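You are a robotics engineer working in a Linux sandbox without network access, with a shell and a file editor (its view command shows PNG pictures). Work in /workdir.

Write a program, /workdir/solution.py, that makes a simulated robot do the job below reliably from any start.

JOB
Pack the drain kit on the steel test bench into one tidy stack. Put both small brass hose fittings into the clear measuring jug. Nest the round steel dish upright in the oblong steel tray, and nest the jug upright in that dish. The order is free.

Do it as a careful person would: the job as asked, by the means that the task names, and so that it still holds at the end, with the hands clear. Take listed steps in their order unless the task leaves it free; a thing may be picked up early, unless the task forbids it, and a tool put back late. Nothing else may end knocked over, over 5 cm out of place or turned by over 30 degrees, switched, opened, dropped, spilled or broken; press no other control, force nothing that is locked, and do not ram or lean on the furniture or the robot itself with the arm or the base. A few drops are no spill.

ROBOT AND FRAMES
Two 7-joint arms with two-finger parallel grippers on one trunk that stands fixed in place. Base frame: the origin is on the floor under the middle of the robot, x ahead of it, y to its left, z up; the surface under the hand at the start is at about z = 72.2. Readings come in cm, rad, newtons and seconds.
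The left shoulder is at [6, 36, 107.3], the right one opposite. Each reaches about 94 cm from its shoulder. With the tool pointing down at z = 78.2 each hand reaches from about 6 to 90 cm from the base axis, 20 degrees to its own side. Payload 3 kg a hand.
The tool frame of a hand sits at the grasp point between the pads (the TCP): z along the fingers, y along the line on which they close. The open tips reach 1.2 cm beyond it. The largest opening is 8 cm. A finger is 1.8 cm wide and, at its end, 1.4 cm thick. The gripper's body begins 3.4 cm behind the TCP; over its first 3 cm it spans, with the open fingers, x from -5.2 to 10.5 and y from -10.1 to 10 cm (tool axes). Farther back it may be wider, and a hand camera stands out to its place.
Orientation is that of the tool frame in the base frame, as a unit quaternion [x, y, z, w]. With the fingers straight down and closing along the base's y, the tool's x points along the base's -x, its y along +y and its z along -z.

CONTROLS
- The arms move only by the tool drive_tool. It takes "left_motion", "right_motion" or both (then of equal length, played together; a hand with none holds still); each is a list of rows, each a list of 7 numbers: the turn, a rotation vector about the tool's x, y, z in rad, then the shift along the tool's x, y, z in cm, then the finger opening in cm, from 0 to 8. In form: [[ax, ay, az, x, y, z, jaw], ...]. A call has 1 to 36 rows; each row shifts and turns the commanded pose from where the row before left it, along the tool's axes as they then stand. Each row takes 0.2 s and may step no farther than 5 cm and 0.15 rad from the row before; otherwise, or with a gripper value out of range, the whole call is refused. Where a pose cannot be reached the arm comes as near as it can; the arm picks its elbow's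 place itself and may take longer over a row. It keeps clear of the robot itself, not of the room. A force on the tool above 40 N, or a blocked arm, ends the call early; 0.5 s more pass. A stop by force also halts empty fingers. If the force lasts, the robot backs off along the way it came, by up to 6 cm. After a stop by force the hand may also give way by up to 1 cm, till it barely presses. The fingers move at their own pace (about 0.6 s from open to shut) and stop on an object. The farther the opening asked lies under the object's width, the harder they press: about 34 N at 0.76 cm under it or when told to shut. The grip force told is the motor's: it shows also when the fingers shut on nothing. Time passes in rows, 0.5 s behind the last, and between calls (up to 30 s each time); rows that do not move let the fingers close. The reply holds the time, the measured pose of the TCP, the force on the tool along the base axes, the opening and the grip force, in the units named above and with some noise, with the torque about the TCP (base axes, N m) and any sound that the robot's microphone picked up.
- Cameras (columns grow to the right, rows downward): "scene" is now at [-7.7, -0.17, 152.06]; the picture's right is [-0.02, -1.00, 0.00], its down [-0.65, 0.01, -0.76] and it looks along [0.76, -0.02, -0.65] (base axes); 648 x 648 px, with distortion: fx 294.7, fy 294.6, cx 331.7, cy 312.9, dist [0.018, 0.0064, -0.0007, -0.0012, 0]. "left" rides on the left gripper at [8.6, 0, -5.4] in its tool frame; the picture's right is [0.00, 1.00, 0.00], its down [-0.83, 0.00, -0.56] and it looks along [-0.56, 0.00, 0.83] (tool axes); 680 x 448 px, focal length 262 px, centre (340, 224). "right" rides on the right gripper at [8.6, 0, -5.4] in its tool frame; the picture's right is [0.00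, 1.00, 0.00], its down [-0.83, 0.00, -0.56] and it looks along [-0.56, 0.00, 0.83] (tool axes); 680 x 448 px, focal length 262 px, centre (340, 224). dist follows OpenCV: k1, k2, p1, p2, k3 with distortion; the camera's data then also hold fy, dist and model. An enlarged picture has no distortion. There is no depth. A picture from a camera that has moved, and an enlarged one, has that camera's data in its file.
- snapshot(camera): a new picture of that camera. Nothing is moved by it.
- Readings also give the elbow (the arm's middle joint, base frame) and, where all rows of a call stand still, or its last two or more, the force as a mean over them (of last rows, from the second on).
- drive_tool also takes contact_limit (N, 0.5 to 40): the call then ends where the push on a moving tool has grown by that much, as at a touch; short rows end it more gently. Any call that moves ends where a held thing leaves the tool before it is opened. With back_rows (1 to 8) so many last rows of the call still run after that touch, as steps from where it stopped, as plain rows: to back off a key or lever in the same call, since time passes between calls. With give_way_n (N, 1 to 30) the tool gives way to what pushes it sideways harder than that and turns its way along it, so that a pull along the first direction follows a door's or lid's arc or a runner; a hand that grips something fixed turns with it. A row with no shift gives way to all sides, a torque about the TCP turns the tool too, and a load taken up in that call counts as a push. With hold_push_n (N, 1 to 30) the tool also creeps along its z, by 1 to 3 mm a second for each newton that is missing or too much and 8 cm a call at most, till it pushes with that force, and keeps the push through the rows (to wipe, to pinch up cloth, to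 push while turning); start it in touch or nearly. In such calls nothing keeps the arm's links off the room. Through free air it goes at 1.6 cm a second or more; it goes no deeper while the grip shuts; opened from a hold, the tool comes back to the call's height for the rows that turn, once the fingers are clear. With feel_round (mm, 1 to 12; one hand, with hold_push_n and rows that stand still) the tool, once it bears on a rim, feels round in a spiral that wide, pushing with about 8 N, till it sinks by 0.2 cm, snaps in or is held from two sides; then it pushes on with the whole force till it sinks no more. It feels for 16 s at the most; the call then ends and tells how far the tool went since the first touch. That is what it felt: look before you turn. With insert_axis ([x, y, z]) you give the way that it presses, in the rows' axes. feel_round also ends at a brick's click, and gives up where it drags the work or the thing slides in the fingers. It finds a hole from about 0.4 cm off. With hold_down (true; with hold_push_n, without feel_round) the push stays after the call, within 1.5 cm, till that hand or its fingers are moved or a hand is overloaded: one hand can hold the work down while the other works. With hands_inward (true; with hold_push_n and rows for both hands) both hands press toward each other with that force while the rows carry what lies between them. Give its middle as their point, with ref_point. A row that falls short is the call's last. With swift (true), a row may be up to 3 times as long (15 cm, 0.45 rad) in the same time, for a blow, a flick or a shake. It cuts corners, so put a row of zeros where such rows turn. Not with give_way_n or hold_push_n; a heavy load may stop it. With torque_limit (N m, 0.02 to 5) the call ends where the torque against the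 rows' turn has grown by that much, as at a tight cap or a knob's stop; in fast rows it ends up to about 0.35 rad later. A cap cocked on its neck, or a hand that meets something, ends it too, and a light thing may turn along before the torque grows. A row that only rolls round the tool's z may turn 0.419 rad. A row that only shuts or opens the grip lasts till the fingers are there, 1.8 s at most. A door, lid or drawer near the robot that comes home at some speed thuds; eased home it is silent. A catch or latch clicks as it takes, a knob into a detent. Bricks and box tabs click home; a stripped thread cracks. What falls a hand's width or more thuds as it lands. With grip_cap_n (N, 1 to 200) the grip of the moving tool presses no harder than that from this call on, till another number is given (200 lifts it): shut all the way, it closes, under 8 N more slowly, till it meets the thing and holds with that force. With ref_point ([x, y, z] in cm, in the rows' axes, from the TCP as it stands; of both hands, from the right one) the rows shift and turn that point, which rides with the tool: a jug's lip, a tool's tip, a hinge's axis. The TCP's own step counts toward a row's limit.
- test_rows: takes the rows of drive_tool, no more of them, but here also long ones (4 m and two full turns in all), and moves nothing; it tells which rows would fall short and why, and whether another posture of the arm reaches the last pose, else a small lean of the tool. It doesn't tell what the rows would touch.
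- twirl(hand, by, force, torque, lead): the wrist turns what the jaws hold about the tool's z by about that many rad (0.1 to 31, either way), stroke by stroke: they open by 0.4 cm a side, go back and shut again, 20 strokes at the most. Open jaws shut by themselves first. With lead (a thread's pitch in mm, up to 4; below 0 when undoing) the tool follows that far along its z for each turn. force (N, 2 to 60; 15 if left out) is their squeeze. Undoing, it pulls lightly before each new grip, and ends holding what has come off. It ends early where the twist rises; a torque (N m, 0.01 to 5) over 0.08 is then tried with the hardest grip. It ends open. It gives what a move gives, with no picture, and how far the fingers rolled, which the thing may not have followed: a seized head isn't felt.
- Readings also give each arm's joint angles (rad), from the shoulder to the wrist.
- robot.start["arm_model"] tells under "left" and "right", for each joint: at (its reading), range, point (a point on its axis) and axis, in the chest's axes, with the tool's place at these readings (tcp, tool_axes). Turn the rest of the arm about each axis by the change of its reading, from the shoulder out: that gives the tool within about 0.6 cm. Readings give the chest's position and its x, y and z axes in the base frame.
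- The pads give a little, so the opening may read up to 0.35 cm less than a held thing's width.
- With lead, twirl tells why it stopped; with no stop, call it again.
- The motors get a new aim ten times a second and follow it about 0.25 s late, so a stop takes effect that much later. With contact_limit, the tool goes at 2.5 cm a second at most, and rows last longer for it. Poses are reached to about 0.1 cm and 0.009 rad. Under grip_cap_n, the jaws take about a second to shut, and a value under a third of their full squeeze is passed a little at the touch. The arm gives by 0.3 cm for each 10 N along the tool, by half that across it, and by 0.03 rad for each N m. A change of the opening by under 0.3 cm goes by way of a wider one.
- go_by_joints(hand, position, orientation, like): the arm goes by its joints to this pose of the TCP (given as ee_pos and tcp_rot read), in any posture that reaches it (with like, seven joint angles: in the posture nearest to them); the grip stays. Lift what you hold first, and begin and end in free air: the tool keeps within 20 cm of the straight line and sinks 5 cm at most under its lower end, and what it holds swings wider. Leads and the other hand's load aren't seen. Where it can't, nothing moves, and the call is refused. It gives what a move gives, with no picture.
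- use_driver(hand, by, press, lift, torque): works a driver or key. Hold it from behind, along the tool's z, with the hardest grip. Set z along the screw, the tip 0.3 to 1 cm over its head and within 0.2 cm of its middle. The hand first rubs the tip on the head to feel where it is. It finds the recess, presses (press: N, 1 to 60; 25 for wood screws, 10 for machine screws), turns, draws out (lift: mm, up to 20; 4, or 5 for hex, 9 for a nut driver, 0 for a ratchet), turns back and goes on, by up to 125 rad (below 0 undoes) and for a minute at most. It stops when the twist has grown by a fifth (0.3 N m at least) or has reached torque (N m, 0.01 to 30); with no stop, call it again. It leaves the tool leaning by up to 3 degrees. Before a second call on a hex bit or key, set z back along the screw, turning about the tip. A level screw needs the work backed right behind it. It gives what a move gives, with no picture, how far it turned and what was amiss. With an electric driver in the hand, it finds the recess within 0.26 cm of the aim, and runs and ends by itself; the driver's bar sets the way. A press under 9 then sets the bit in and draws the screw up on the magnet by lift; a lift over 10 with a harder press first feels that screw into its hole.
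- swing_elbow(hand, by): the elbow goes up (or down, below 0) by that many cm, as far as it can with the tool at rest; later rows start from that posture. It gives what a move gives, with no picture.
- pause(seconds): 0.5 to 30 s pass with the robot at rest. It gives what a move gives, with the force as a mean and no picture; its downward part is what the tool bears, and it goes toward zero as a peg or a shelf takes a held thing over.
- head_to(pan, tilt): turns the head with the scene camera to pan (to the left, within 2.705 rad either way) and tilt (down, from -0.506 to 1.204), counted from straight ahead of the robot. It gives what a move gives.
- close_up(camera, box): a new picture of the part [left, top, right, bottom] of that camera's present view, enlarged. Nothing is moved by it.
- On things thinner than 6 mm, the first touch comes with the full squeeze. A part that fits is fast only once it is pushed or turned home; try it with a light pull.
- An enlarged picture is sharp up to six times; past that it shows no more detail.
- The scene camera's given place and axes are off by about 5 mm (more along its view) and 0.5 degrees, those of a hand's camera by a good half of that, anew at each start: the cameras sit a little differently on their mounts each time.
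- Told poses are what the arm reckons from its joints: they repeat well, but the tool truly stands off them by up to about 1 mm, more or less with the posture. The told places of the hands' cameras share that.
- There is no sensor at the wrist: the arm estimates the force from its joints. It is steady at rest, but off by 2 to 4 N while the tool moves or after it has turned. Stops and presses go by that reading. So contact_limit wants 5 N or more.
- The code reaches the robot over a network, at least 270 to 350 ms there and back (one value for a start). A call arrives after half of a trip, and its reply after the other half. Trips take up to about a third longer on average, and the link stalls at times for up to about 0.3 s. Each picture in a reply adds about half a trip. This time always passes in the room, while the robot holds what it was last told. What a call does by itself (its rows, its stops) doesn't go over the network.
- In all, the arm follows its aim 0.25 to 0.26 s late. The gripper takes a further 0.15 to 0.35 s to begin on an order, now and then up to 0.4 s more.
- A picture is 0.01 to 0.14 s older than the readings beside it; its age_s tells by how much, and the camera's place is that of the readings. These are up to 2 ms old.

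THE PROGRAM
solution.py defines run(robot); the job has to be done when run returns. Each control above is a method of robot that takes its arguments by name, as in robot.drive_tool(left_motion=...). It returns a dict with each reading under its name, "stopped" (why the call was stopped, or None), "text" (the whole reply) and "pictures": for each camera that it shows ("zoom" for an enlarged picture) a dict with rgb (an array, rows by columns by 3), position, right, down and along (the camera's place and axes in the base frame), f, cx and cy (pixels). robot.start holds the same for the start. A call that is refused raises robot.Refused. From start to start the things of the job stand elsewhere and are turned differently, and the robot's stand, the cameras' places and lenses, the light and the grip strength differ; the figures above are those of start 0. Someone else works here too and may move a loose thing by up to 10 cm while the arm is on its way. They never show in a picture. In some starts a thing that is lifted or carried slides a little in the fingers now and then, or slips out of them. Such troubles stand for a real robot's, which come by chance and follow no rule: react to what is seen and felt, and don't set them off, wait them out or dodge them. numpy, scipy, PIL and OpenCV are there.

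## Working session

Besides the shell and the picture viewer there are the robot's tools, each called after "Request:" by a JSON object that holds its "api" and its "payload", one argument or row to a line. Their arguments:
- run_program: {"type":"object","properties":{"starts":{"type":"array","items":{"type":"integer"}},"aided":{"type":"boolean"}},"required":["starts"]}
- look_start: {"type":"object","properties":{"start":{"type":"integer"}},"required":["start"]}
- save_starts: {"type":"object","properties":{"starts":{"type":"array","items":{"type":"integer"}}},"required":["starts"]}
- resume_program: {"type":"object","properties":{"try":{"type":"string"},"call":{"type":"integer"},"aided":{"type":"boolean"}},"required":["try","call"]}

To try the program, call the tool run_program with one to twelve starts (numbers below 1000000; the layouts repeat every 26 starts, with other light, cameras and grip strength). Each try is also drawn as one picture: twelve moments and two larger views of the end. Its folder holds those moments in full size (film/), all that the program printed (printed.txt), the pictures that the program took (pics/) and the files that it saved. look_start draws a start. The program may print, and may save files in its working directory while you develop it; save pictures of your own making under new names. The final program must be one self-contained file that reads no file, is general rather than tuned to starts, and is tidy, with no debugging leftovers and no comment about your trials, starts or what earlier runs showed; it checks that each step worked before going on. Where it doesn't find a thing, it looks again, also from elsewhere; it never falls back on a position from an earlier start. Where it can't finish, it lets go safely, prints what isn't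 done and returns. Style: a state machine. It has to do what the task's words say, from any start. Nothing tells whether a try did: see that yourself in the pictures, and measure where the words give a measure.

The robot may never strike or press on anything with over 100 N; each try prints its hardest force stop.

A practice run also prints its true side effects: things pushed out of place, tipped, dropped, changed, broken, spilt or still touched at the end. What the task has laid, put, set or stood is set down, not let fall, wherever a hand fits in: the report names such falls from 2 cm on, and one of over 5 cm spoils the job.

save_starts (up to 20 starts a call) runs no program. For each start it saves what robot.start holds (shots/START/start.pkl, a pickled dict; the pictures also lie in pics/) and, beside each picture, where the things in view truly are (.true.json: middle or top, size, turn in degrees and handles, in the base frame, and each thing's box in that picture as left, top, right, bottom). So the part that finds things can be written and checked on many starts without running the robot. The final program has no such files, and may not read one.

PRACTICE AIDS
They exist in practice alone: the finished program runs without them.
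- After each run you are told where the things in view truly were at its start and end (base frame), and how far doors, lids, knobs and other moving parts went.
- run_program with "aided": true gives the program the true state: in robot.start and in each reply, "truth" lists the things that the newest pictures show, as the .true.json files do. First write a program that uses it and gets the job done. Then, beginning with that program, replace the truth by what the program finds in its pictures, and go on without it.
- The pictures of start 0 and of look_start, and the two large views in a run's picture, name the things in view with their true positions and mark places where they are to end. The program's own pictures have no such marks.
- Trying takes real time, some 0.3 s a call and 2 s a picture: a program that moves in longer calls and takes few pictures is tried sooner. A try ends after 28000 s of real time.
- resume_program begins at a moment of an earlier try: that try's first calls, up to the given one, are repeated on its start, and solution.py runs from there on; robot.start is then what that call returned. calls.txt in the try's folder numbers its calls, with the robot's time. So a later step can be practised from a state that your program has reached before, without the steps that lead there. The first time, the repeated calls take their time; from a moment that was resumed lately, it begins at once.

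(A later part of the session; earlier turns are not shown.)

```bash
cd /workdir && ./build.sh && sed -n '/def balanced/,/def replan_release/p;/def approach/,/def close_in/p;/def release/,/def recover/p' parts/8_job.py && sed -n '/def routes/,/def free_spots/p' parts/6_room.py && grep -n 'jug_weight' parts/*.py debug.py
```

```text
1798 solution.py
    def balanced(self, placed):
        """The dish rocks on the tray's long walls: the jug goes where its weight bears between them. Also gives a cost."""
        along = self.scene.tray.pose.R[:, 1]
        overhang = placed.R @ (JUG.weight_with(self.scene.load) + self.heavy_side) @ along
        return placed.shifted(-np.clip(overhang, -0.9, 0.9) * along), min(2.0, (overhang / 0.7) ** 2)

    def beside(self, placed):
        """A fitting is let go off the jug's middle, and the second clear of the first. Gives a cost."""
        gap = apart(placed, self.scene.jug.pose @ Pose(self.scene.load))
        return bool(self.packed) * min(3.0, 6 * max(0, 3.2 - gap))

    def across_tray(self, tool):
        """The dish is centred best with both the fingers and the camera toward an end of the tray. Gives a cost."""
        fingers, camera = self.scene.tray.pose.inverse() @ tool @ [[0, 0, 0], Arm.CAMERA]
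        return 1.5 * (fingers[0] / length(fingers[:2])) ** 2 + 3 * (camera[0] / length(camera[:2])) ** 4

    def plan_release(self, arm, thing, receiver, hold, staying=False):
        """The best way to let go of a thing that is held so; staying prefers the way that it is turned now."""
        scene = self.scene
        holds = [hold]
        if receiver is scene.jug:
            holds = [grip.tool.shifted([0, aside, 0]) for grip in thing.shape.grips[2:7] for aside in (-1.6, 1.6)]
        room = scene.room(near=scene.stacked_with(receiver) if receiver else [], without=[thing])
        places = [(receiver.seat, 0)] if receiver else self.spare_places(room, thing)
        grips = []
        for (place, cost), yaw, held in itertools.product(places, range(-180, 180, 15 if receiver else 45), holds):
            placed = Pose(place.p) @ spun(heading(arm.pose.R[:, 1]) - heading(held.R[:, 1]) + yaw)
            if receiver is scene.jug:
                cost = ((180 - held.tilt) / 15) ** 2 + self.beside(placed @ held)
            elif receiver is scene.tray:
                cost = self.across_tray(placed @ held)
            elif receiver is scene.dish:
                placed, cost = self.balanced(placed)
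            tool = placed @ held
            change = staying * (min(1.5, 3 * length(arm.pose.rotvec_to(tool))) + min(0.5, apart(arm.pose, tool) / 6))
            grips.append(Grip(tool, thing.shape.let_go, cost + change + self.shunned(tool)))
        return room.cheapest(arm, grips, NO_POINTS if receiver is scene.jug else hold.inverse() @ thing.shape.skin)

    def replan_release(self, staying=False):
    def approach(self):
        """Goes over the thing, looks at it from close by, and plans the grip anew."""
        arm, before = self.arm, self.thing.pose
        self.go_over(self.plan)
        self.scene.look(arm, self.thing)
        if self.receiver is self.scene.tray and self.dish_done:
            return self.choose
        if self.receiver is self.scene.dish and apart(arm.pose, self.thing.pose) < 10:
            self.scene.look_into_jug(arm)
        plan = self.plan_pick(self.thing, self.receiver, [arm], staying=True)
        if plan is None or plan.cost > max(self.EASY_COST, self.plan.cost + 4):
            self.failed.append(self.plan.tool)
            return self.choose
        self.plan = plan
        if apart(before, self.thing.pose) > 3:
            return self.approach
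        if length(plan.hover.p - arm.pose.p) > 5 or length(arm.pose.rotvec_to(plan.hover)) > 0.7:
            self.go_over(plan)
        return self.close_in

    def close_in(self):
    def release(self):
        arm, scene = self.arm, self.scene
        self.thing.pose = arm.pose @ self.hold.inverse()
        self.let_go()
        self.stackings += bool(self.receiver)
        if self.receiver is scene.dish:
            scene.look(arm, scene.dish)
        scene.look(arm, self.thing)
        if self.receiver is scene.tray and not self.dish_done:
            across = scene.tray.pose.R[:, 0]
            self.trim -= 0.15 * np.sign((scene.dish.pose.p - scene.tray.pose.p) @ across) * across
        if self.receiver is scene.dish and scene.jug.pose.tilt > self.LEVEL:
            self.heavy_side += 0.5 * toward(heading(scene.jug.pose.R[:, 2]) - scene.jug.pose.yaw)
        return self.survey if self.fumbles and not self.receiver else self.choose

    def recover(self):
    def routes(self, arm, goal, angles, pace, load=NO_POINTS, upright=None):
        """Clear ways to a place straight above the goal, where the joints are near the given angles; the lowest first.

        load holds points, and upright a pose that has to stay level, both in the tool frame.
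        """
        start, now, body = arm.pose, arm.angles, np.vstack([self.HAND, load])
        angles = arm.chain.solve([goal], angles[None])[0][0]
        shares = np.linspace(0, 1, 3 + int(max(length(goal.p - start.p), 20 * np.abs(angles - now).max()) / pace))
        postures = now + np.outer(shares, angles - now)
        _, _, tips, frames = arm.chain.forward(postures)
        wrists = (arm.chain.forearm(postures)[:, 4:, None] + ring(3, -5, 4)).reshape(len(shares), -1, 3) - tips[:, None]
        frames = [Pose(R=R) for R in frames]
        if upright:
            frames = [(frame @ upright).levelled() @ upright.inverse() for frame in frames]
        spans = np.minimum(np.linspace(apart(start, arm.base), apart(goal, arm.base), len(shares)), self.ROUND_SHOULDER)
        routes = []
        for bulge in lattice((0, -8, 8, 18), (0, -10, 10), [0]) @ self.bench.R.T:
            places = np.linspace(start.p, goal.p, len(shares)) + np.outer(np.sin(np.pi * shares), bulge)
            outward = (places - arm.base.p) * [1, 1, 0]
            places += outward * np.maximum(0, spans / length(outward) - 1)[:, None]
            poses = [start, *(Pose(place, frame.R) for place, frame in zip(places[1:-1], frames[1:-1])), goal]
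            z = ndimage.maximum_filter1d([pose.p[2] + self.lift_needed(np.vstack([pose @ body, pose.p + wrist]))
                                          for pose, wrist in zip(poses, wrists)], 3)
            z = np.minimum(np.maximum.accumulate(z), np.maximum.accumulate(z[::-1])[::-1])
            poses = [pose.shifted((level - pose.p[2]) * UP) for pose, level in zip(poses, z)]
            inward = (self.bench.inverse() @ [pose.p for pose in poses])[:, 0]
            if inward.max() < max(inward[0], inward[-1], 30) + 1:
                routes.append((z.max() + 0.5 * length(bulge) + bool(len(load)) * max(0, 5 - inward.min()), poses))
        return [poses for _, poses in sorted(routes, key=lambda entry: entry[0])]

    def route(self, arm, goal, angles, onward=(), **details):
        """The first of these ways along which the arm gets to the goal and to some onward poses."""
        for poses in self.routes(arm, goal, angles, **details):
            if arm.can_follow(poses, [goal, *onward]):
                return poses
        raise Mishap(f"the {arm.side} arm finds no way there")

    def free_spots(self, radius):
```

```bash
cd /workdir && ls && wc -l parts/*.py debug.py && cat build.sh && cat parts/1_head.py parts/8_job.py
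```

```text
__pycache__
bench.pkl
brass.pkl
build.sh
debug.py
dev.py
e1.py
e2.py
e3.py
e4.py
edit.py
exp2.py
exp3.py
exp4.py
exp5.py
exp6.py
held.pkl
heldposes.pkl
jugs.pkl
lib0.py
mont.py
ov.py
parts
parts_v1
parts_v2
parts_v3
parts_v4
perch.pkl
perchcal.pkl
pics
room1.py
room2.py
runs
shape1.py
shots
sol_keep.py
solution.py
start0
t1.py
t10.py
t11.py
t12.py
t13.py
t14.py
t15.py
t16.py
t17.py
t18.py
t2.py
t20.py
t21.py
t22.py
t23.py
t24.py
t25.py
t26.py
t27.py
t28.py
t29.py
t3.py
t30.py
t31.py
t32.py
t33.py
t34.py
t35.py
t36.py
t37.py
t38.py
t39.py
t4.py
t40.py
t41.py
t42.py
t43.py
t44.py
t45.py
t46.py
t47.py
t48.py
t49.py
t5.py
t50.py
t51.py
t52.py
t53.py
t54.py
t55.py
t56.py
t57.py
t58.py
t59.py
t6.py
t7.py
t8.py
t9.py
tab.py
v
  133 parts/1_head.py
  101 parts/2_vision.py
  237 parts/3_shapes.py
  174 parts/4_find.py
  202 parts/5_arm.py
  149 parts/6_room.py
  236 parts/7_scene.py
  463 parts/8_job.py
  103 debug.py
 1798 total
#!/bin/bash
cd /workdir; cat parts/[0-9]*.py > solution.py
[ "$1" = final ] || cat debug.py >> solution.py
python -m py_compile solution.py && wc -l solution.py
"""Pack the drain kit: both brass fittings into the jug, the dish into the tray, the jug into the dish.

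Lengths are in cm and angles in degrees unless a name says otherwise; places are in the base frame.
"""
import contextlib
import copy
import itertools
from dataclasses import dataclass, replace

import cv2
import numpy as np
from scipy import fft, ndimage
from scipy.spatial import KDTree
from scipy.spatial.transform import Rotation

BENCH_Z = 72.2
UP = np.array([0.0, 0.0, 1.0])
NO_POINTS = np.empty((0, 3))


class Mishap(Exception):
    """A step did not go as planned."""


# ---------------------------------------------------------------- geometry

def turn(axis, degrees):
    return Rotation.from_euler(axis, degrees, degrees=True).as_matrix()


def heading(vector):
    return np.degrees(np.arctan2(vector[1], vector[0]))


def toward(degrees):
    return turn("z", degrees)[:, 0]


def wrap(degrees):
    return (degrees + 180) % 360 - 180


def length(vectors):
    return np.linalg.norm(vectors, axis=-1)


def ring(radius, z, count=72):
    angles = np.linspace(0, 2 * np.pi, count, endpoint=False)
    return np.stack([radius * np.cos(angles), radius * np.sin(angles), z + 0 * angles], axis=1)


def polyline(corners, spacing):
    """Evenly spaced points along the straight pieces between corners."""
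    corners = np.asarray(corners, float)
    run = np.concatenate([[0], np.cumsum(length(np.diff(corners, axis=0)))])
    at = np.linspace(0, run[-1], max(2, int(run[-1] / spacing) + 1))
    return np.stack([np.interp(at, run, column) for column in corners.T], axis=1)


def lattice(*axes):
    return np.array(list(itertools.product(*axes)), float)


def corners(box):
    return lattice(*np.transpose(box))


def filled(box, spacing):
    return lattice(*(np.linspace(low, high, int(np.ceil((high - low) / spacing)) + 1) for low, high in zip(*box)))


class Pose:
    """A place p and an orientation R; pose @ other chains poses or moves points."""

    def __init__(self, p=(0, 0, 0), R=np.eye(3)):
        self.p, self.R = np.array(p, float), np.array(R, float)

    def __matmul__(self, other):
        if isinstance(other, Pose):
            return Pose(self.p + self.R @ other.p, self.R @ other.R)
        return self.p + np.asarray(other, float) @ self.R.T

    def inverse(self):
        return Pose(-self.p @ self.R, self.R.T)

    def shifted(self, by):
        return Pose(self.p + by, self.R)

    def turned(self, rotvec):
        return Pose(self.p, Rotation.from_rotvec(rotvec).as_matrix() @ self.R)

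    def backed(self, distance):
        """The pose drawn back along its own z."""
        return self.shifted(-distance * self.R[:, 2])

    def rotvec_to(self, other):
        return Rotation.from_matrix(other.R @ self.R.T).as_rotvec()

    def blend(self, other, share):
        return self.turned(share * self.rotvec_to(other)).shifted(share * (other.p - self.p))

    def levelled(self):
        axis = np.cross(self.R[:, 2], UP)
        return self.turned(axis * np.radians(self.tilt) / max(length(axis), 1e-9))

    @property
    def yaw(self):
        return heading(self.levelled().R[:, 0])

    @property
    def height(self):
        return self.p[2] - BENCH_Z

    @property
    def tilt(self):
        return np.degrees(np.arccos(np.clip(self.R[2, 2], -1, 1)))


def apart(one, other):
    return length((one.p - other.p)[:2])


def spun(degrees):
    return Pose(R=turn("z", degrees))


def standing(xy, yaw=0.0, height=0.0):
    return Pose([xy[0], xy[1], BENCH_Z + height], turn("z", yaw))


def pointing(yaw, pitch=0.0, roll=0.0):
    """Tool axes: fingers down, camera behind them as seen along yaw; pitch leans the tips ahead, roll to the left."""
    return turn("z", yaw) @ turn("y", -pitch) @ turn("x", roll) @ np.diag([-1.0, 1.0, -1.0])


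# ---------------------------------------------------------------- the job

class Job:
    """A state machine: each state does one step, checks it, and returns the state that comes next."""
    LOOKOUTS = ((4, 45, -3), (12, 56, 10), (2, 30, -18))
    MOST_MISHAPS, MOST_STEPS = 14, 240
    EASY_COST, EASY_REACH = 8.0, 72.0
    LEVEL, UPRIGHT, STEADY = 4.5, 10.0, 17.0

    def __init__(self, robot):
        self.link = Link(robot)
        self.arms = [Arm(self.link, side) for side in ("left", "right")]
        self.scene = Scene(self.link, self.arms)
        self.overview = None           # a picture of the bench from the head
        self.thing = None              # what is being moved
        self.receiver = None           # what it goes into; None sets it aside on the bench
        self.keep_from = []            # places and distances that a thing that is set aside should keep
        self.plan = None               # the grip that is under way, to take the thing or to let it go
        self.hold = None               # the tool's pose in the thing's frame, while it is held
        self.failed = []               # tool poses that came to nothing
        self.alarms = []               # places from which the thing seemed to be gone as the hand closed in
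        self.trim = np.zeros(3)        # how far off the tray's middle, as it is seen, the dish is set down
        self.heavy_side = np.zeros(3)  # how far the jug's weight has turned out to lie off where it seems to, in its frame
        self.fumbles = 0               # mishaps since the thing was taken
        self.packed = 0                # fittings in the jug
        self.counted = False           # whether the jug was looked into since the last survey
        self.surveys = self.mishaps = self.stackings = 0

    def run(self):
        state, history = self.first_look, []
        for _ in range(self.MOST_STEPS):
            history.append(state)
            try:
                if history[-6:] == 6 * [state]:
                    raise Mishap("it does not settle")
                state = state()
            except Mishap as mishap:
                print(f"{state.__name__}: {mishap}")
                self.mishaps += 1
                state = self.recover
            if state is None or self.mishaps > self.MOST_MISHAPS:
                break
        self.wind_up()

    # ---- what is left to do

    @property
    def arm(self):
        return self.plan.arm

    @property
    def has_fitting(self):
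        return isinstance(self.thing.shape, Fitting)

    def nested(self, thing, receiver, off_centre, lean):
        """Whether a vessel sits in another with less than that lean; after many tries, any that it can keep will do."""
        lean, sunk = (lean, 1.0) if self.stackings < 7 else (self.STEADY, 1.8)
        return bool(thing.pose and receiver.pose and thing.pose.tilt < lean and apart(thing.pose, receiver.pose) < off_centre
                    and abs(thing.pose.height - receiver.seat.height) < sunk)

    @property
    def dish_done(self):
        return self.nested(self.scene.dish, self.scene.tray, 2.5, self.UPRIGHT)

    @property
    def jug_done(self):
        return self.nested(self.scene.jug, self.scene.dish, 2.0, self.LEVEL if self.stackings < 4 else self.UPRIGHT)

    # ---- planning

    def shunned(self, tool):
        return sum(4 * np.exp(-(length(tool.p - old.p) / 3) ** 2 - (length(tool.rotvec_to(old)) / 0.5) ** 2)
                   for old in self.failed if apart(tool, old) < 6)

    def balanced(self, placed):
        """The dish rocks on the tray's long walls: the jug goes where its weight bears between them. Also gives a cost."""
        along = self.scene.tray.pose.R[:, 1]
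        overhang = placed.R @ (JUG.weight_with(self.scene.load) + self.heavy_side) @ along
        return placed.shifted(-np.clip(overhang, -0.9, 0.9) * along), min(2.0, (overhang / 0.7) ** 2)

    def beside(self, placed):
        """A fitting is let go off the jug's middle, and the second clear of the first. Gives a cost."""
        gap = apart(placed, self.scene.jug.pose @ Pose(self.scene.load))
        return bool(self.packed) * min(3.0, 6 * max(0, 3.2 - gap))

    def across_tray(self, tool):
        """The dish is centred best with both the fingers and the camera toward an end of the tray. Gives a cost."""
        fingers, camera = self.scene.tray.pose.inverse() @ tool @ [[0, 0, 0], Arm.CAMERA]
        return 1.5 * (fingers[0] / length(fingers[:2])) ** 2 + 3 * (camera[0] / length(camera[:2])) ** 4

    def plan_release(self, arm, thing, receiver, hold, staying=False):
        """The best way to let go of a thing that is held so; staying prefers the way that it is turned now."""
        scene = self.scene
        holds = [hold]
        if receiver is scene.jug:
            holds = [grip.tool.shifted([0, aside, 0]) for grip in thing.shape.grips[2:7] for aside in (-1.6, 1.6)]
        room = scene.room(near=scene.stacked_with(receiver) if receiver else [], without=[thing])
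        places = [(receiver.seat, 0)] if receiver else self.spare_places(room, thing)
        grips = []
        for (place, cost), yaw, held in itertools.product(places, range(-180, 180, 15 if receiver else 45), holds):
            placed = Pose(place.p) @ spun(heading(arm.pose.R[:, 1]) - heading(held.R[:, 1]) + yaw)
            if receiver is scene.jug:
                cost = ((180 - held.tilt) / 15) ** 2 + self.beside(placed @ held)
            elif receiver is scene.tray:
                cost = self.across_tray(placed @ held)
            elif receiver is scene.dish:
                placed, cost = self.balanced(placed)
            tool = placed @ held
            change = staying * (min(1.5, 3 * length(arm.pose.rotvec_to(tool))) + min(0.5, apart(arm.pose, tool) / 6))
            grips.append(Grip(tool, thing.shape.let_go, cost + change + self.shunned(tool)))
        return room.cheapest(arm, grips, NO_POINTS if receiver is scene.jug else hold.inverse() @ thing.shape.skin)

    def replan_release(self, staying=False):
        plan = self.plan_release(self.arm, self.thing, self.receiver, self.hold, staying)
        if plan is None:
            raise Mishap(f"the {self.thing.name} cannot be put there as it is held")
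        self.plan = plan

    def spare_places(self, room, thing):
        """Free places on the bench: near the thing and both shoulders, but away from what it has to make room for."""
        places = []
        for spot in map(Pose, room.free_spots(min(thing.shape.reach, DISH.radius))):
            closeness = sum(max(0, distance - apart(spot, place)) for place, distance in self.keep_from)
            places.append((spot, apart(spot, thing.pose) / 20 + max(0, self.stretch(spot)) / 3 + closeness / 2))
        return sorted(places, key=lambda place: place[1])[:30]

    def plan_pick(self, thing, receiver, arms, without=(), staying=False):
        """The best grip on a thing with which the same arm can go on to put it into the receiver."""
        room, shape, best = self.scene.room(near=self.scene.stacked_with(thing), without=without), thing.shape, None
        for arm in arms:
            grips, release = [], None
            for grip in shape.grips:
                if receiver and not (release and isinstance(shape, Fitting)):
                    release = self.plan_release(arm, thing, receiver, shape.sagging(grip.tool))
                    if release is None and isinstance(shape, Fitting):
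                        break
                    if release is None:
                        continue
                for side, cost in shape.sides:
                    tool = thing.pose @ spun(side) @ grip.tool
                    turning = staying * min(2.0, (length(arm.pose.rotvec_to(tool)) / 0.8) ** 2)
                    onward = release.cost if receiver else 0
                    grips.append(Grip(tool, grip.jaw, grip.cost + cost + onward + turning + self.shunned(tool)))
            best = room.cheapest(arm, grips, bound=best.cost if best else np.inf) or best
        return best

    def stretch(self, place):
        """How far a place lies beyond the easy reach of the farther arm."""
        return max(apart(arm.base, place) for arm in self.arms) - self.EASY_REACH

    def take_on(self, thing, receiver, plan, keep_from=None):
        others = [(vessel.pose, 20) for vessel in self.scene.vessels if vessel is not thing]
        self.keep_from = [(keep_from, 30)] if keep_from else others
        self.thing, self.receiver, self.plan, self.alarms, self.fumbles = thing, receiver, plan, [], 0
        print(f"the {plan.arm.side} hand takes the {thing.name} to the {receiver.name if receiver else 'side'}")
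        return self.approach

    def fetch(self, *things):
        """Takes on bringing one of these things to where both arms get at it, the farthest first; or gives None."""
        for thing in sorted(things, key=lambda thing: -self.stretch(thing.pose)):
            if self.stretch(thing.pose) > 4 and len(self.scene.stacked_with(thing)) == 1:
                plan = self.plan_pick(thing, None, self.arms)
                if plan:
                    return self.take_on(thing, None, plan)
        return None

    def make_room(self, thing, cost):
        """Takes on setting aside a vessel that makes a thing hard to grip; gives None if none does."""
        for blocker in (self.scene.jug, self.scene.dish):
            if blocker is not thing and on_bench(blocker.pose) and apart(blocker.pose, thing.pose) < 27:
                freed = self.plan_pick(thing, None, self.arms, without=[blocker])
                aside = freed and freed.cost + 4 < cost and self.plan_pick(blocker, None, self.arms)
                if aside:
                    return self.take_on(blocker, None, aside, keep_from=thing.pose)
        return None

    def work_out(self, things, receiver):
        """Takes on the easiest of some things, or first what makes that easier; gives None if no hand can get at them."""
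        plans = [(self.plan_pick(thing, receiver, self.arms), thing) for thing in things]
        plan, thing = min(plans, key=lambda entry: entry[0].cost if entry[0] else np.inf)
        cost = plan.cost if plan else np.inf
        return ((cost > self.EASY_COST and self.make_room(thing, cost))
                or (self.take_on(thing, receiver, plan) if plan else receiver and self.fetch(thing, receiver)))

    # ---- moves that several states share

    def travel(self, arm, goal, angles, onward=()):
        """With an empty hand, over everything."""
        far = apart(arm.pose, goal) > 6
        room = self.scene.room(unsure=[thing for thing in self.scene.vessels if thing.pose and far])
        arm.glide(room.route(arm, goal, angles, onward, pace=3.0))
        if length(arm.pose.p - goal.p) > 0.5:
            arm.move(goal, **Arm.GENTLY)

    def park(self, arm):
        if length(arm.pose.p - arm.home.p) < 2:
            return
        if self.scene.bench and arm.pose.height < 33:
            self.travel(arm, arm.home, arm.home_angles)
        else:
            arm.swing(arm.home)

    def go_over(self, plan):
        for arm in self.arms:
            if arm is not plan.arm:
                self.park(arm)
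        plan.arm.jaw = plan.jaw
        self.travel(plan.arm, plan.hover, plan.angles, [plan.tool])

    def check_hold(self):
        """Makes sure that the thing is still held, and finds how it hangs."""
        low, high = self.thing.shape.held_gap
        if not low < self.arm.gap < high:
            raise Mishap(f"the {self.thing.name} is not in the fingers")
        if self.has_fitting:
            self.thing.pose = self.arm.pose @ self.hold.inverse()
        else:
            self.scene.look_in_hand(self.arm, self.thing, self.hold)
            self.hold = self.thing.pose.inverse() @ self.arm.pose

    def let_go(self):
        arm = self.arm
        arm.set_jaw(min(8.0, max(self.thing.shape.let_go, arm.gap + 0.8)))
        self.hold = None
        arm.move(self.scene.room().hover(arm.pose), step=1.5)

    # ---- states

    def first_look(self):
        views = {camera: self.scene.view(picture, camera) for camera, picture in self.link.readings["pictures"].items()}
        self.overview = views["scene"]
        return self.survey if self.scene.find_bench(list(views.values())) else self.seek_bench

    def seek_bench(self):
        for arm in self.arms:
            self.park(arm)
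        views = [self.scene.snapshot(arm.side) for arm in self.arms]
        for pan in (-0.5, 0.5, 0.0):
            self.link.call("head_to", pan=pan, tilt=0.75)
            views.append(self.scene.snapshot("scene"))
        self.overview = views[-1]
        self.scene.find_bench(views)
        return self.survey

    def survey(self):
        """Both hands look over the bench, each time from other places."""
        if self.scene.bench is None:
            return self.seek_bench
        inward, *along = self.LOOKOUTS[self.surveys % len(self.LOOKOUTS)]
        self.surveys += 1
        for arm in self.arms:
            self.park(arm)
        for arm, y in zip(self.arms, along):
            arm.swing(self.scene.bench @ Pose([inward, y, 38], pointing(0)))
        self.scene.survey(self.overview)
        self.counted = False
        return self.choose

    def choose(self):
        scene, self.plan = self.scene, None
        if self.packed < 2 and self.mishaps < 0.7 * self.MOST_MISHAPS:
            return self.choose_fitting
        if not self.dish_done:
            jug_in_the_way = apart(scene.jug.pose, scene.dish.pose) < DISH.radius
            state = self.work_out([scene.jug], None) if jug_in_the_way else self.work_out([scene.dish], scene.tray)
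        elif not self.jug_done:
            state = self.work_out([scene.jug], scene.dish)
        else:
            return None
        if not state:
            self.stackings += 2
            raise Mishap("no hand can get at the vessel that comes next")
        return state

    def choose_fitting(self):
        """Goes for the plain fittings first; where one is missing, looks into the jug and then at lesser brass."""
        scene = self.scene
        state = scene.loose_fittings and self.work_out(scene.loose_fittings, scene.jug)
        if state or not self.counted:
            return state or self.count
        if not scene.doubtful:
            raise Mishap("a fitting is not to be seen, or out of reach")
        scene.loose_fittings.append(scene.doubtful.pop(0))
        return self.choose

    def count(self):
        """A fitting that is missing may have slipped into the jug."""
        self.counted = True
        plans = [self.plan_release(arm, Thing("fitting", UNION), self.scene.jug, None) for arm in self.arms]
        for plan in sorted(filter(None, plans), key=lambda plan: plan.cost)[:1]:
            self.go_over(plan)
            self.scene.look(plan.arm, self.scene.jug)
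            self.packed = max(self.packed, self.scene.look_into_jug(plan.arm))
        return self.choose

    def approach(self):
        """Goes over the thing, looks at it from close by, and plans the grip anew."""
        arm, before = self.arm, self.thing.pose
        self.go_over(self.plan)
        self.scene.look(arm, self.thing)
        if self.receiver is self.scene.tray and self.dish_done:
            return self.choose
        if self.receiver is self.scene.dish and apart(arm.pose, self.thing.pose) < 10:
            self.scene.look_into_jug(arm)
        plan = self.plan_pick(self.thing, self.receiver, [arm], staying=True)
        if plan is None or plan.cost > max(self.EASY_COST, self.plan.cost + 4):
            self.failed.append(self.plan.tool)
            return self.choose
        self.plan = plan
        if apart(before, self.thing.pose) > 3:
            return self.approach
        if length(plan.hover.p - arm.pose.p) > 5 or length(arm.pose.rotvec_to(plan.hover)) > 0.7:
            self.go_over(plan)
        return self.close_in

    def close_in(self):
        """Stops just short of the thing and looks once more: it may have been moved meanwhile.

        Where this look has already raised a false alarm, the one from above counts.
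        """
        arm, plan, thing, before = self.arm, self.plan, self.thing, self.thing.pose
        arm.jaw = plan.jaw
        arm.move(plan.hover, plan.tool.backed(4.5), **Arm.GENTLY)
        if self.scene.glance(arm, thing) and apart(before, thing.pose) < 0.6:
            plan.tool = plan.tool.shifted((thing.pose.p - before.p) * [1, 1, 0])
            return self.grasp
        thing.pose = before
        if any(apart(before, place) < 0.7 for place in self.alarms):
            return self.grasp
        self.alarms.append(before)
        arm.move(plan.hover, **Arm.GENTLY)
        return self.approach

    def grasp(self):
        arm, low, high = self.arm, *self.thing.shape.held_gap
        try:
            arm.move(self.plan.tool.backed(4.0), self.plan.tool, step=0.3, contact_limit=12)
        except Mishap:
            if not self.has_fitting or length(arm.pose.p - self.plan.tool.p) > 0.8:
                raise
        arm.set_jaw(0)
        if not low < arm.gap < high:
            raise Mishap(f"the fingers did not close on the {self.thing.name}")
        self.hold = self.thing.shape.sagging(self.thing.pose.inverse() @ arm.pose)
        return self.lift

    def lift(self):
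        arm = self.arm
        clear = self.scene.room(without=[self.thing]).drawn_back(arm.pose, 4) if self.has_fitting else arm.pose.shifted(4 * UP)
        arm.move(clear, step=1.0)
        self.check_hold()
        self.replan_release()
        return self.carry

    def carry(self):
        """Takes the thing to just above where it goes, looks there, and comes back to this until both agree."""
        arm, thing, receiver, scene = self.arm, self.thing, self.receiver, self.scene
        room = scene.room(without=[thing], unsure=[receiver] if receiver else [])
        arm.glide(room.route(arm, self.plan.tool, self.plan.angles, pace=1.8, load=self.hold.inverse() @ thing.shape.skin,
                             upright=None if self.has_fitting else self.hold.inverse()), step=2.0)
        self.check_hold()
        if receiver:
            scene.look(arm, receiver)
        self.replan_release(staying=True)
        if apart(arm.pose, self.plan.tool) > 1.0 or length(arm.pose.rotvec_to(self.plan.tool)) > 0.06:
            return self.carry
        return self.drop_in if receiver is scene.jug else self.perch if receiver is scene.tray else self.set_down

    def drop_in(self):
        """No hand fits into the jug: the fingers go as deep into it as they can."""
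        arm, scene = self.arm, self.scene
        arm.move(Pose([*self.plan.tool.p[:2], arm.pose.p[2]], self.plan.tool.R), self.plan.tool, **Arm.GENTLY)
        self.check_hold()
        scene.loose_fittings.remove(self.thing)
        self.let_go()
        if not scene.look_into_jug(arm):
            raise Mishap("the fitting does not show in the jug")
        self.packed += 1
        return self.choose

    def perch(self):
        """The dish rests on the tray's long walls with little to spare, so it is centred just above them."""
        arm, scene = self.arm, self.scene
        goal = self.plan.tool
        for _ in range(4):
            arm.move(goal.shifted(2.0 * UP), **Arm.GENTLY)
            goal = scene.perch_for(arm, self.hold).shifted(self.trim)
            self.hold = scene.dish.pose.inverse() @ arm.pose
            if apart(arm.pose, goal) < 0.2 and length(arm.pose.rotvec_to(goal)) < 0.025:
                break
        else:
            raise Mishap("the dish does not come to rest over the tray")
        arm.move(goal.shifted(0.5 * UP), **Arm.GENTLY)
        arm.move(goal.shifted(0.05 * UP), **Arm.GENTLY)
        return self.release

    def set_down(self):
        self.arm.move(self.plan.tool.shifted(1.1 * UP), **Arm.GENTLY)
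        self.arm.touch_down(2.2, 1.8)
        return self.release

    def release(self):
        arm, scene = self.arm, self.scene
        self.thing.pose = arm.pose @ self.hold.inverse()
        self.let_go()
        self.stackings += bool(self.receiver)
        if self.receiver is scene.dish:
            scene.look(arm, scene.dish)
        scene.look(arm, self.thing)
        if self.receiver is scene.tray and not self.dish_done:
            across = scene.tray.pose.R[:, 0]
            self.trim -= 0.15 * np.sign((scene.dish.pose.p - scene.tray.pose.p) @ across) * across
        if self.receiver is scene.dish and scene.jug.pose.tilt > self.LEVEL:
            self.heavy_side += 0.5 * toward(heading(scene.jug.pose.R[:, 2]) - scene.jug.pose.yaw)
        return self.survey if self.fumbles and not self.receiver else self.choose

    def recover(self):
        """With the thing still held, tries once more and then sets it aside; else frees the hand and looks everything over."""
        if self.plan is None:
            return self.survey
        arm, (low, high) = self.arm, self.thing.shape.held_gap
        self.failed.append(self.plan.tool)
        self.fumbles += 1
        if self.hold:
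            arm.set_jaw(0)
            if low < arm.gap < high and self.fumbles < 4:
                if self.fumbles == 2 and self.receiver:
                    self.receiver, self.keep_from = None, [(self.receiver.pose, 25)]
                self.replan_release()
                return self.carry
            if arm.gap > low:
                self.put_down_here()
            self.thing.pose = (arm.pose @ self.hold.inverse()).levelled()
        plan, self.plan, self.hold = self.plan, None, None
        arm.set_jaw(max(plan.jaw, arm.gap))
        arm.move(self.scene.room().drawn_back(arm.pose, 0), step=1.5)
        return self.survey

    def put_down_here(self):
        """Lowers the held thing until it bears on something."""
        with contextlib.suppress(Mishap):
            self.arm.move(self.arm.pose.shifted((1 - self.arm.pose.height) * UP), step=0.5, contact_limit=8)

    def wind_up(self):
        """Lets go safely, takes the hands away and tells what is not done."""
        try:
            if self.hold:
                self.put_down_here()
                self.let_go()
            for arm in self.arms:
                self.park(arm)
        except Mishap as mishap:
            print(f"wind_up: {mishap}")
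        left = [what for what, done in (("both fittings into the jug", self.packed == 2), ("the dish into the tray", self.dish_done),
                                        ("the jug into the dish", self.jug_done)) if not done]
        left += [f"the {thing.name} upright" for thing in self.scene.vessels if thing.pose and thing.pose.tilt > self.UPRIGHT]
        print("Not done: " + "; ".join(left) if left else "The drain kit is packed.")


def run(robot):
    Job(robot).run()
```

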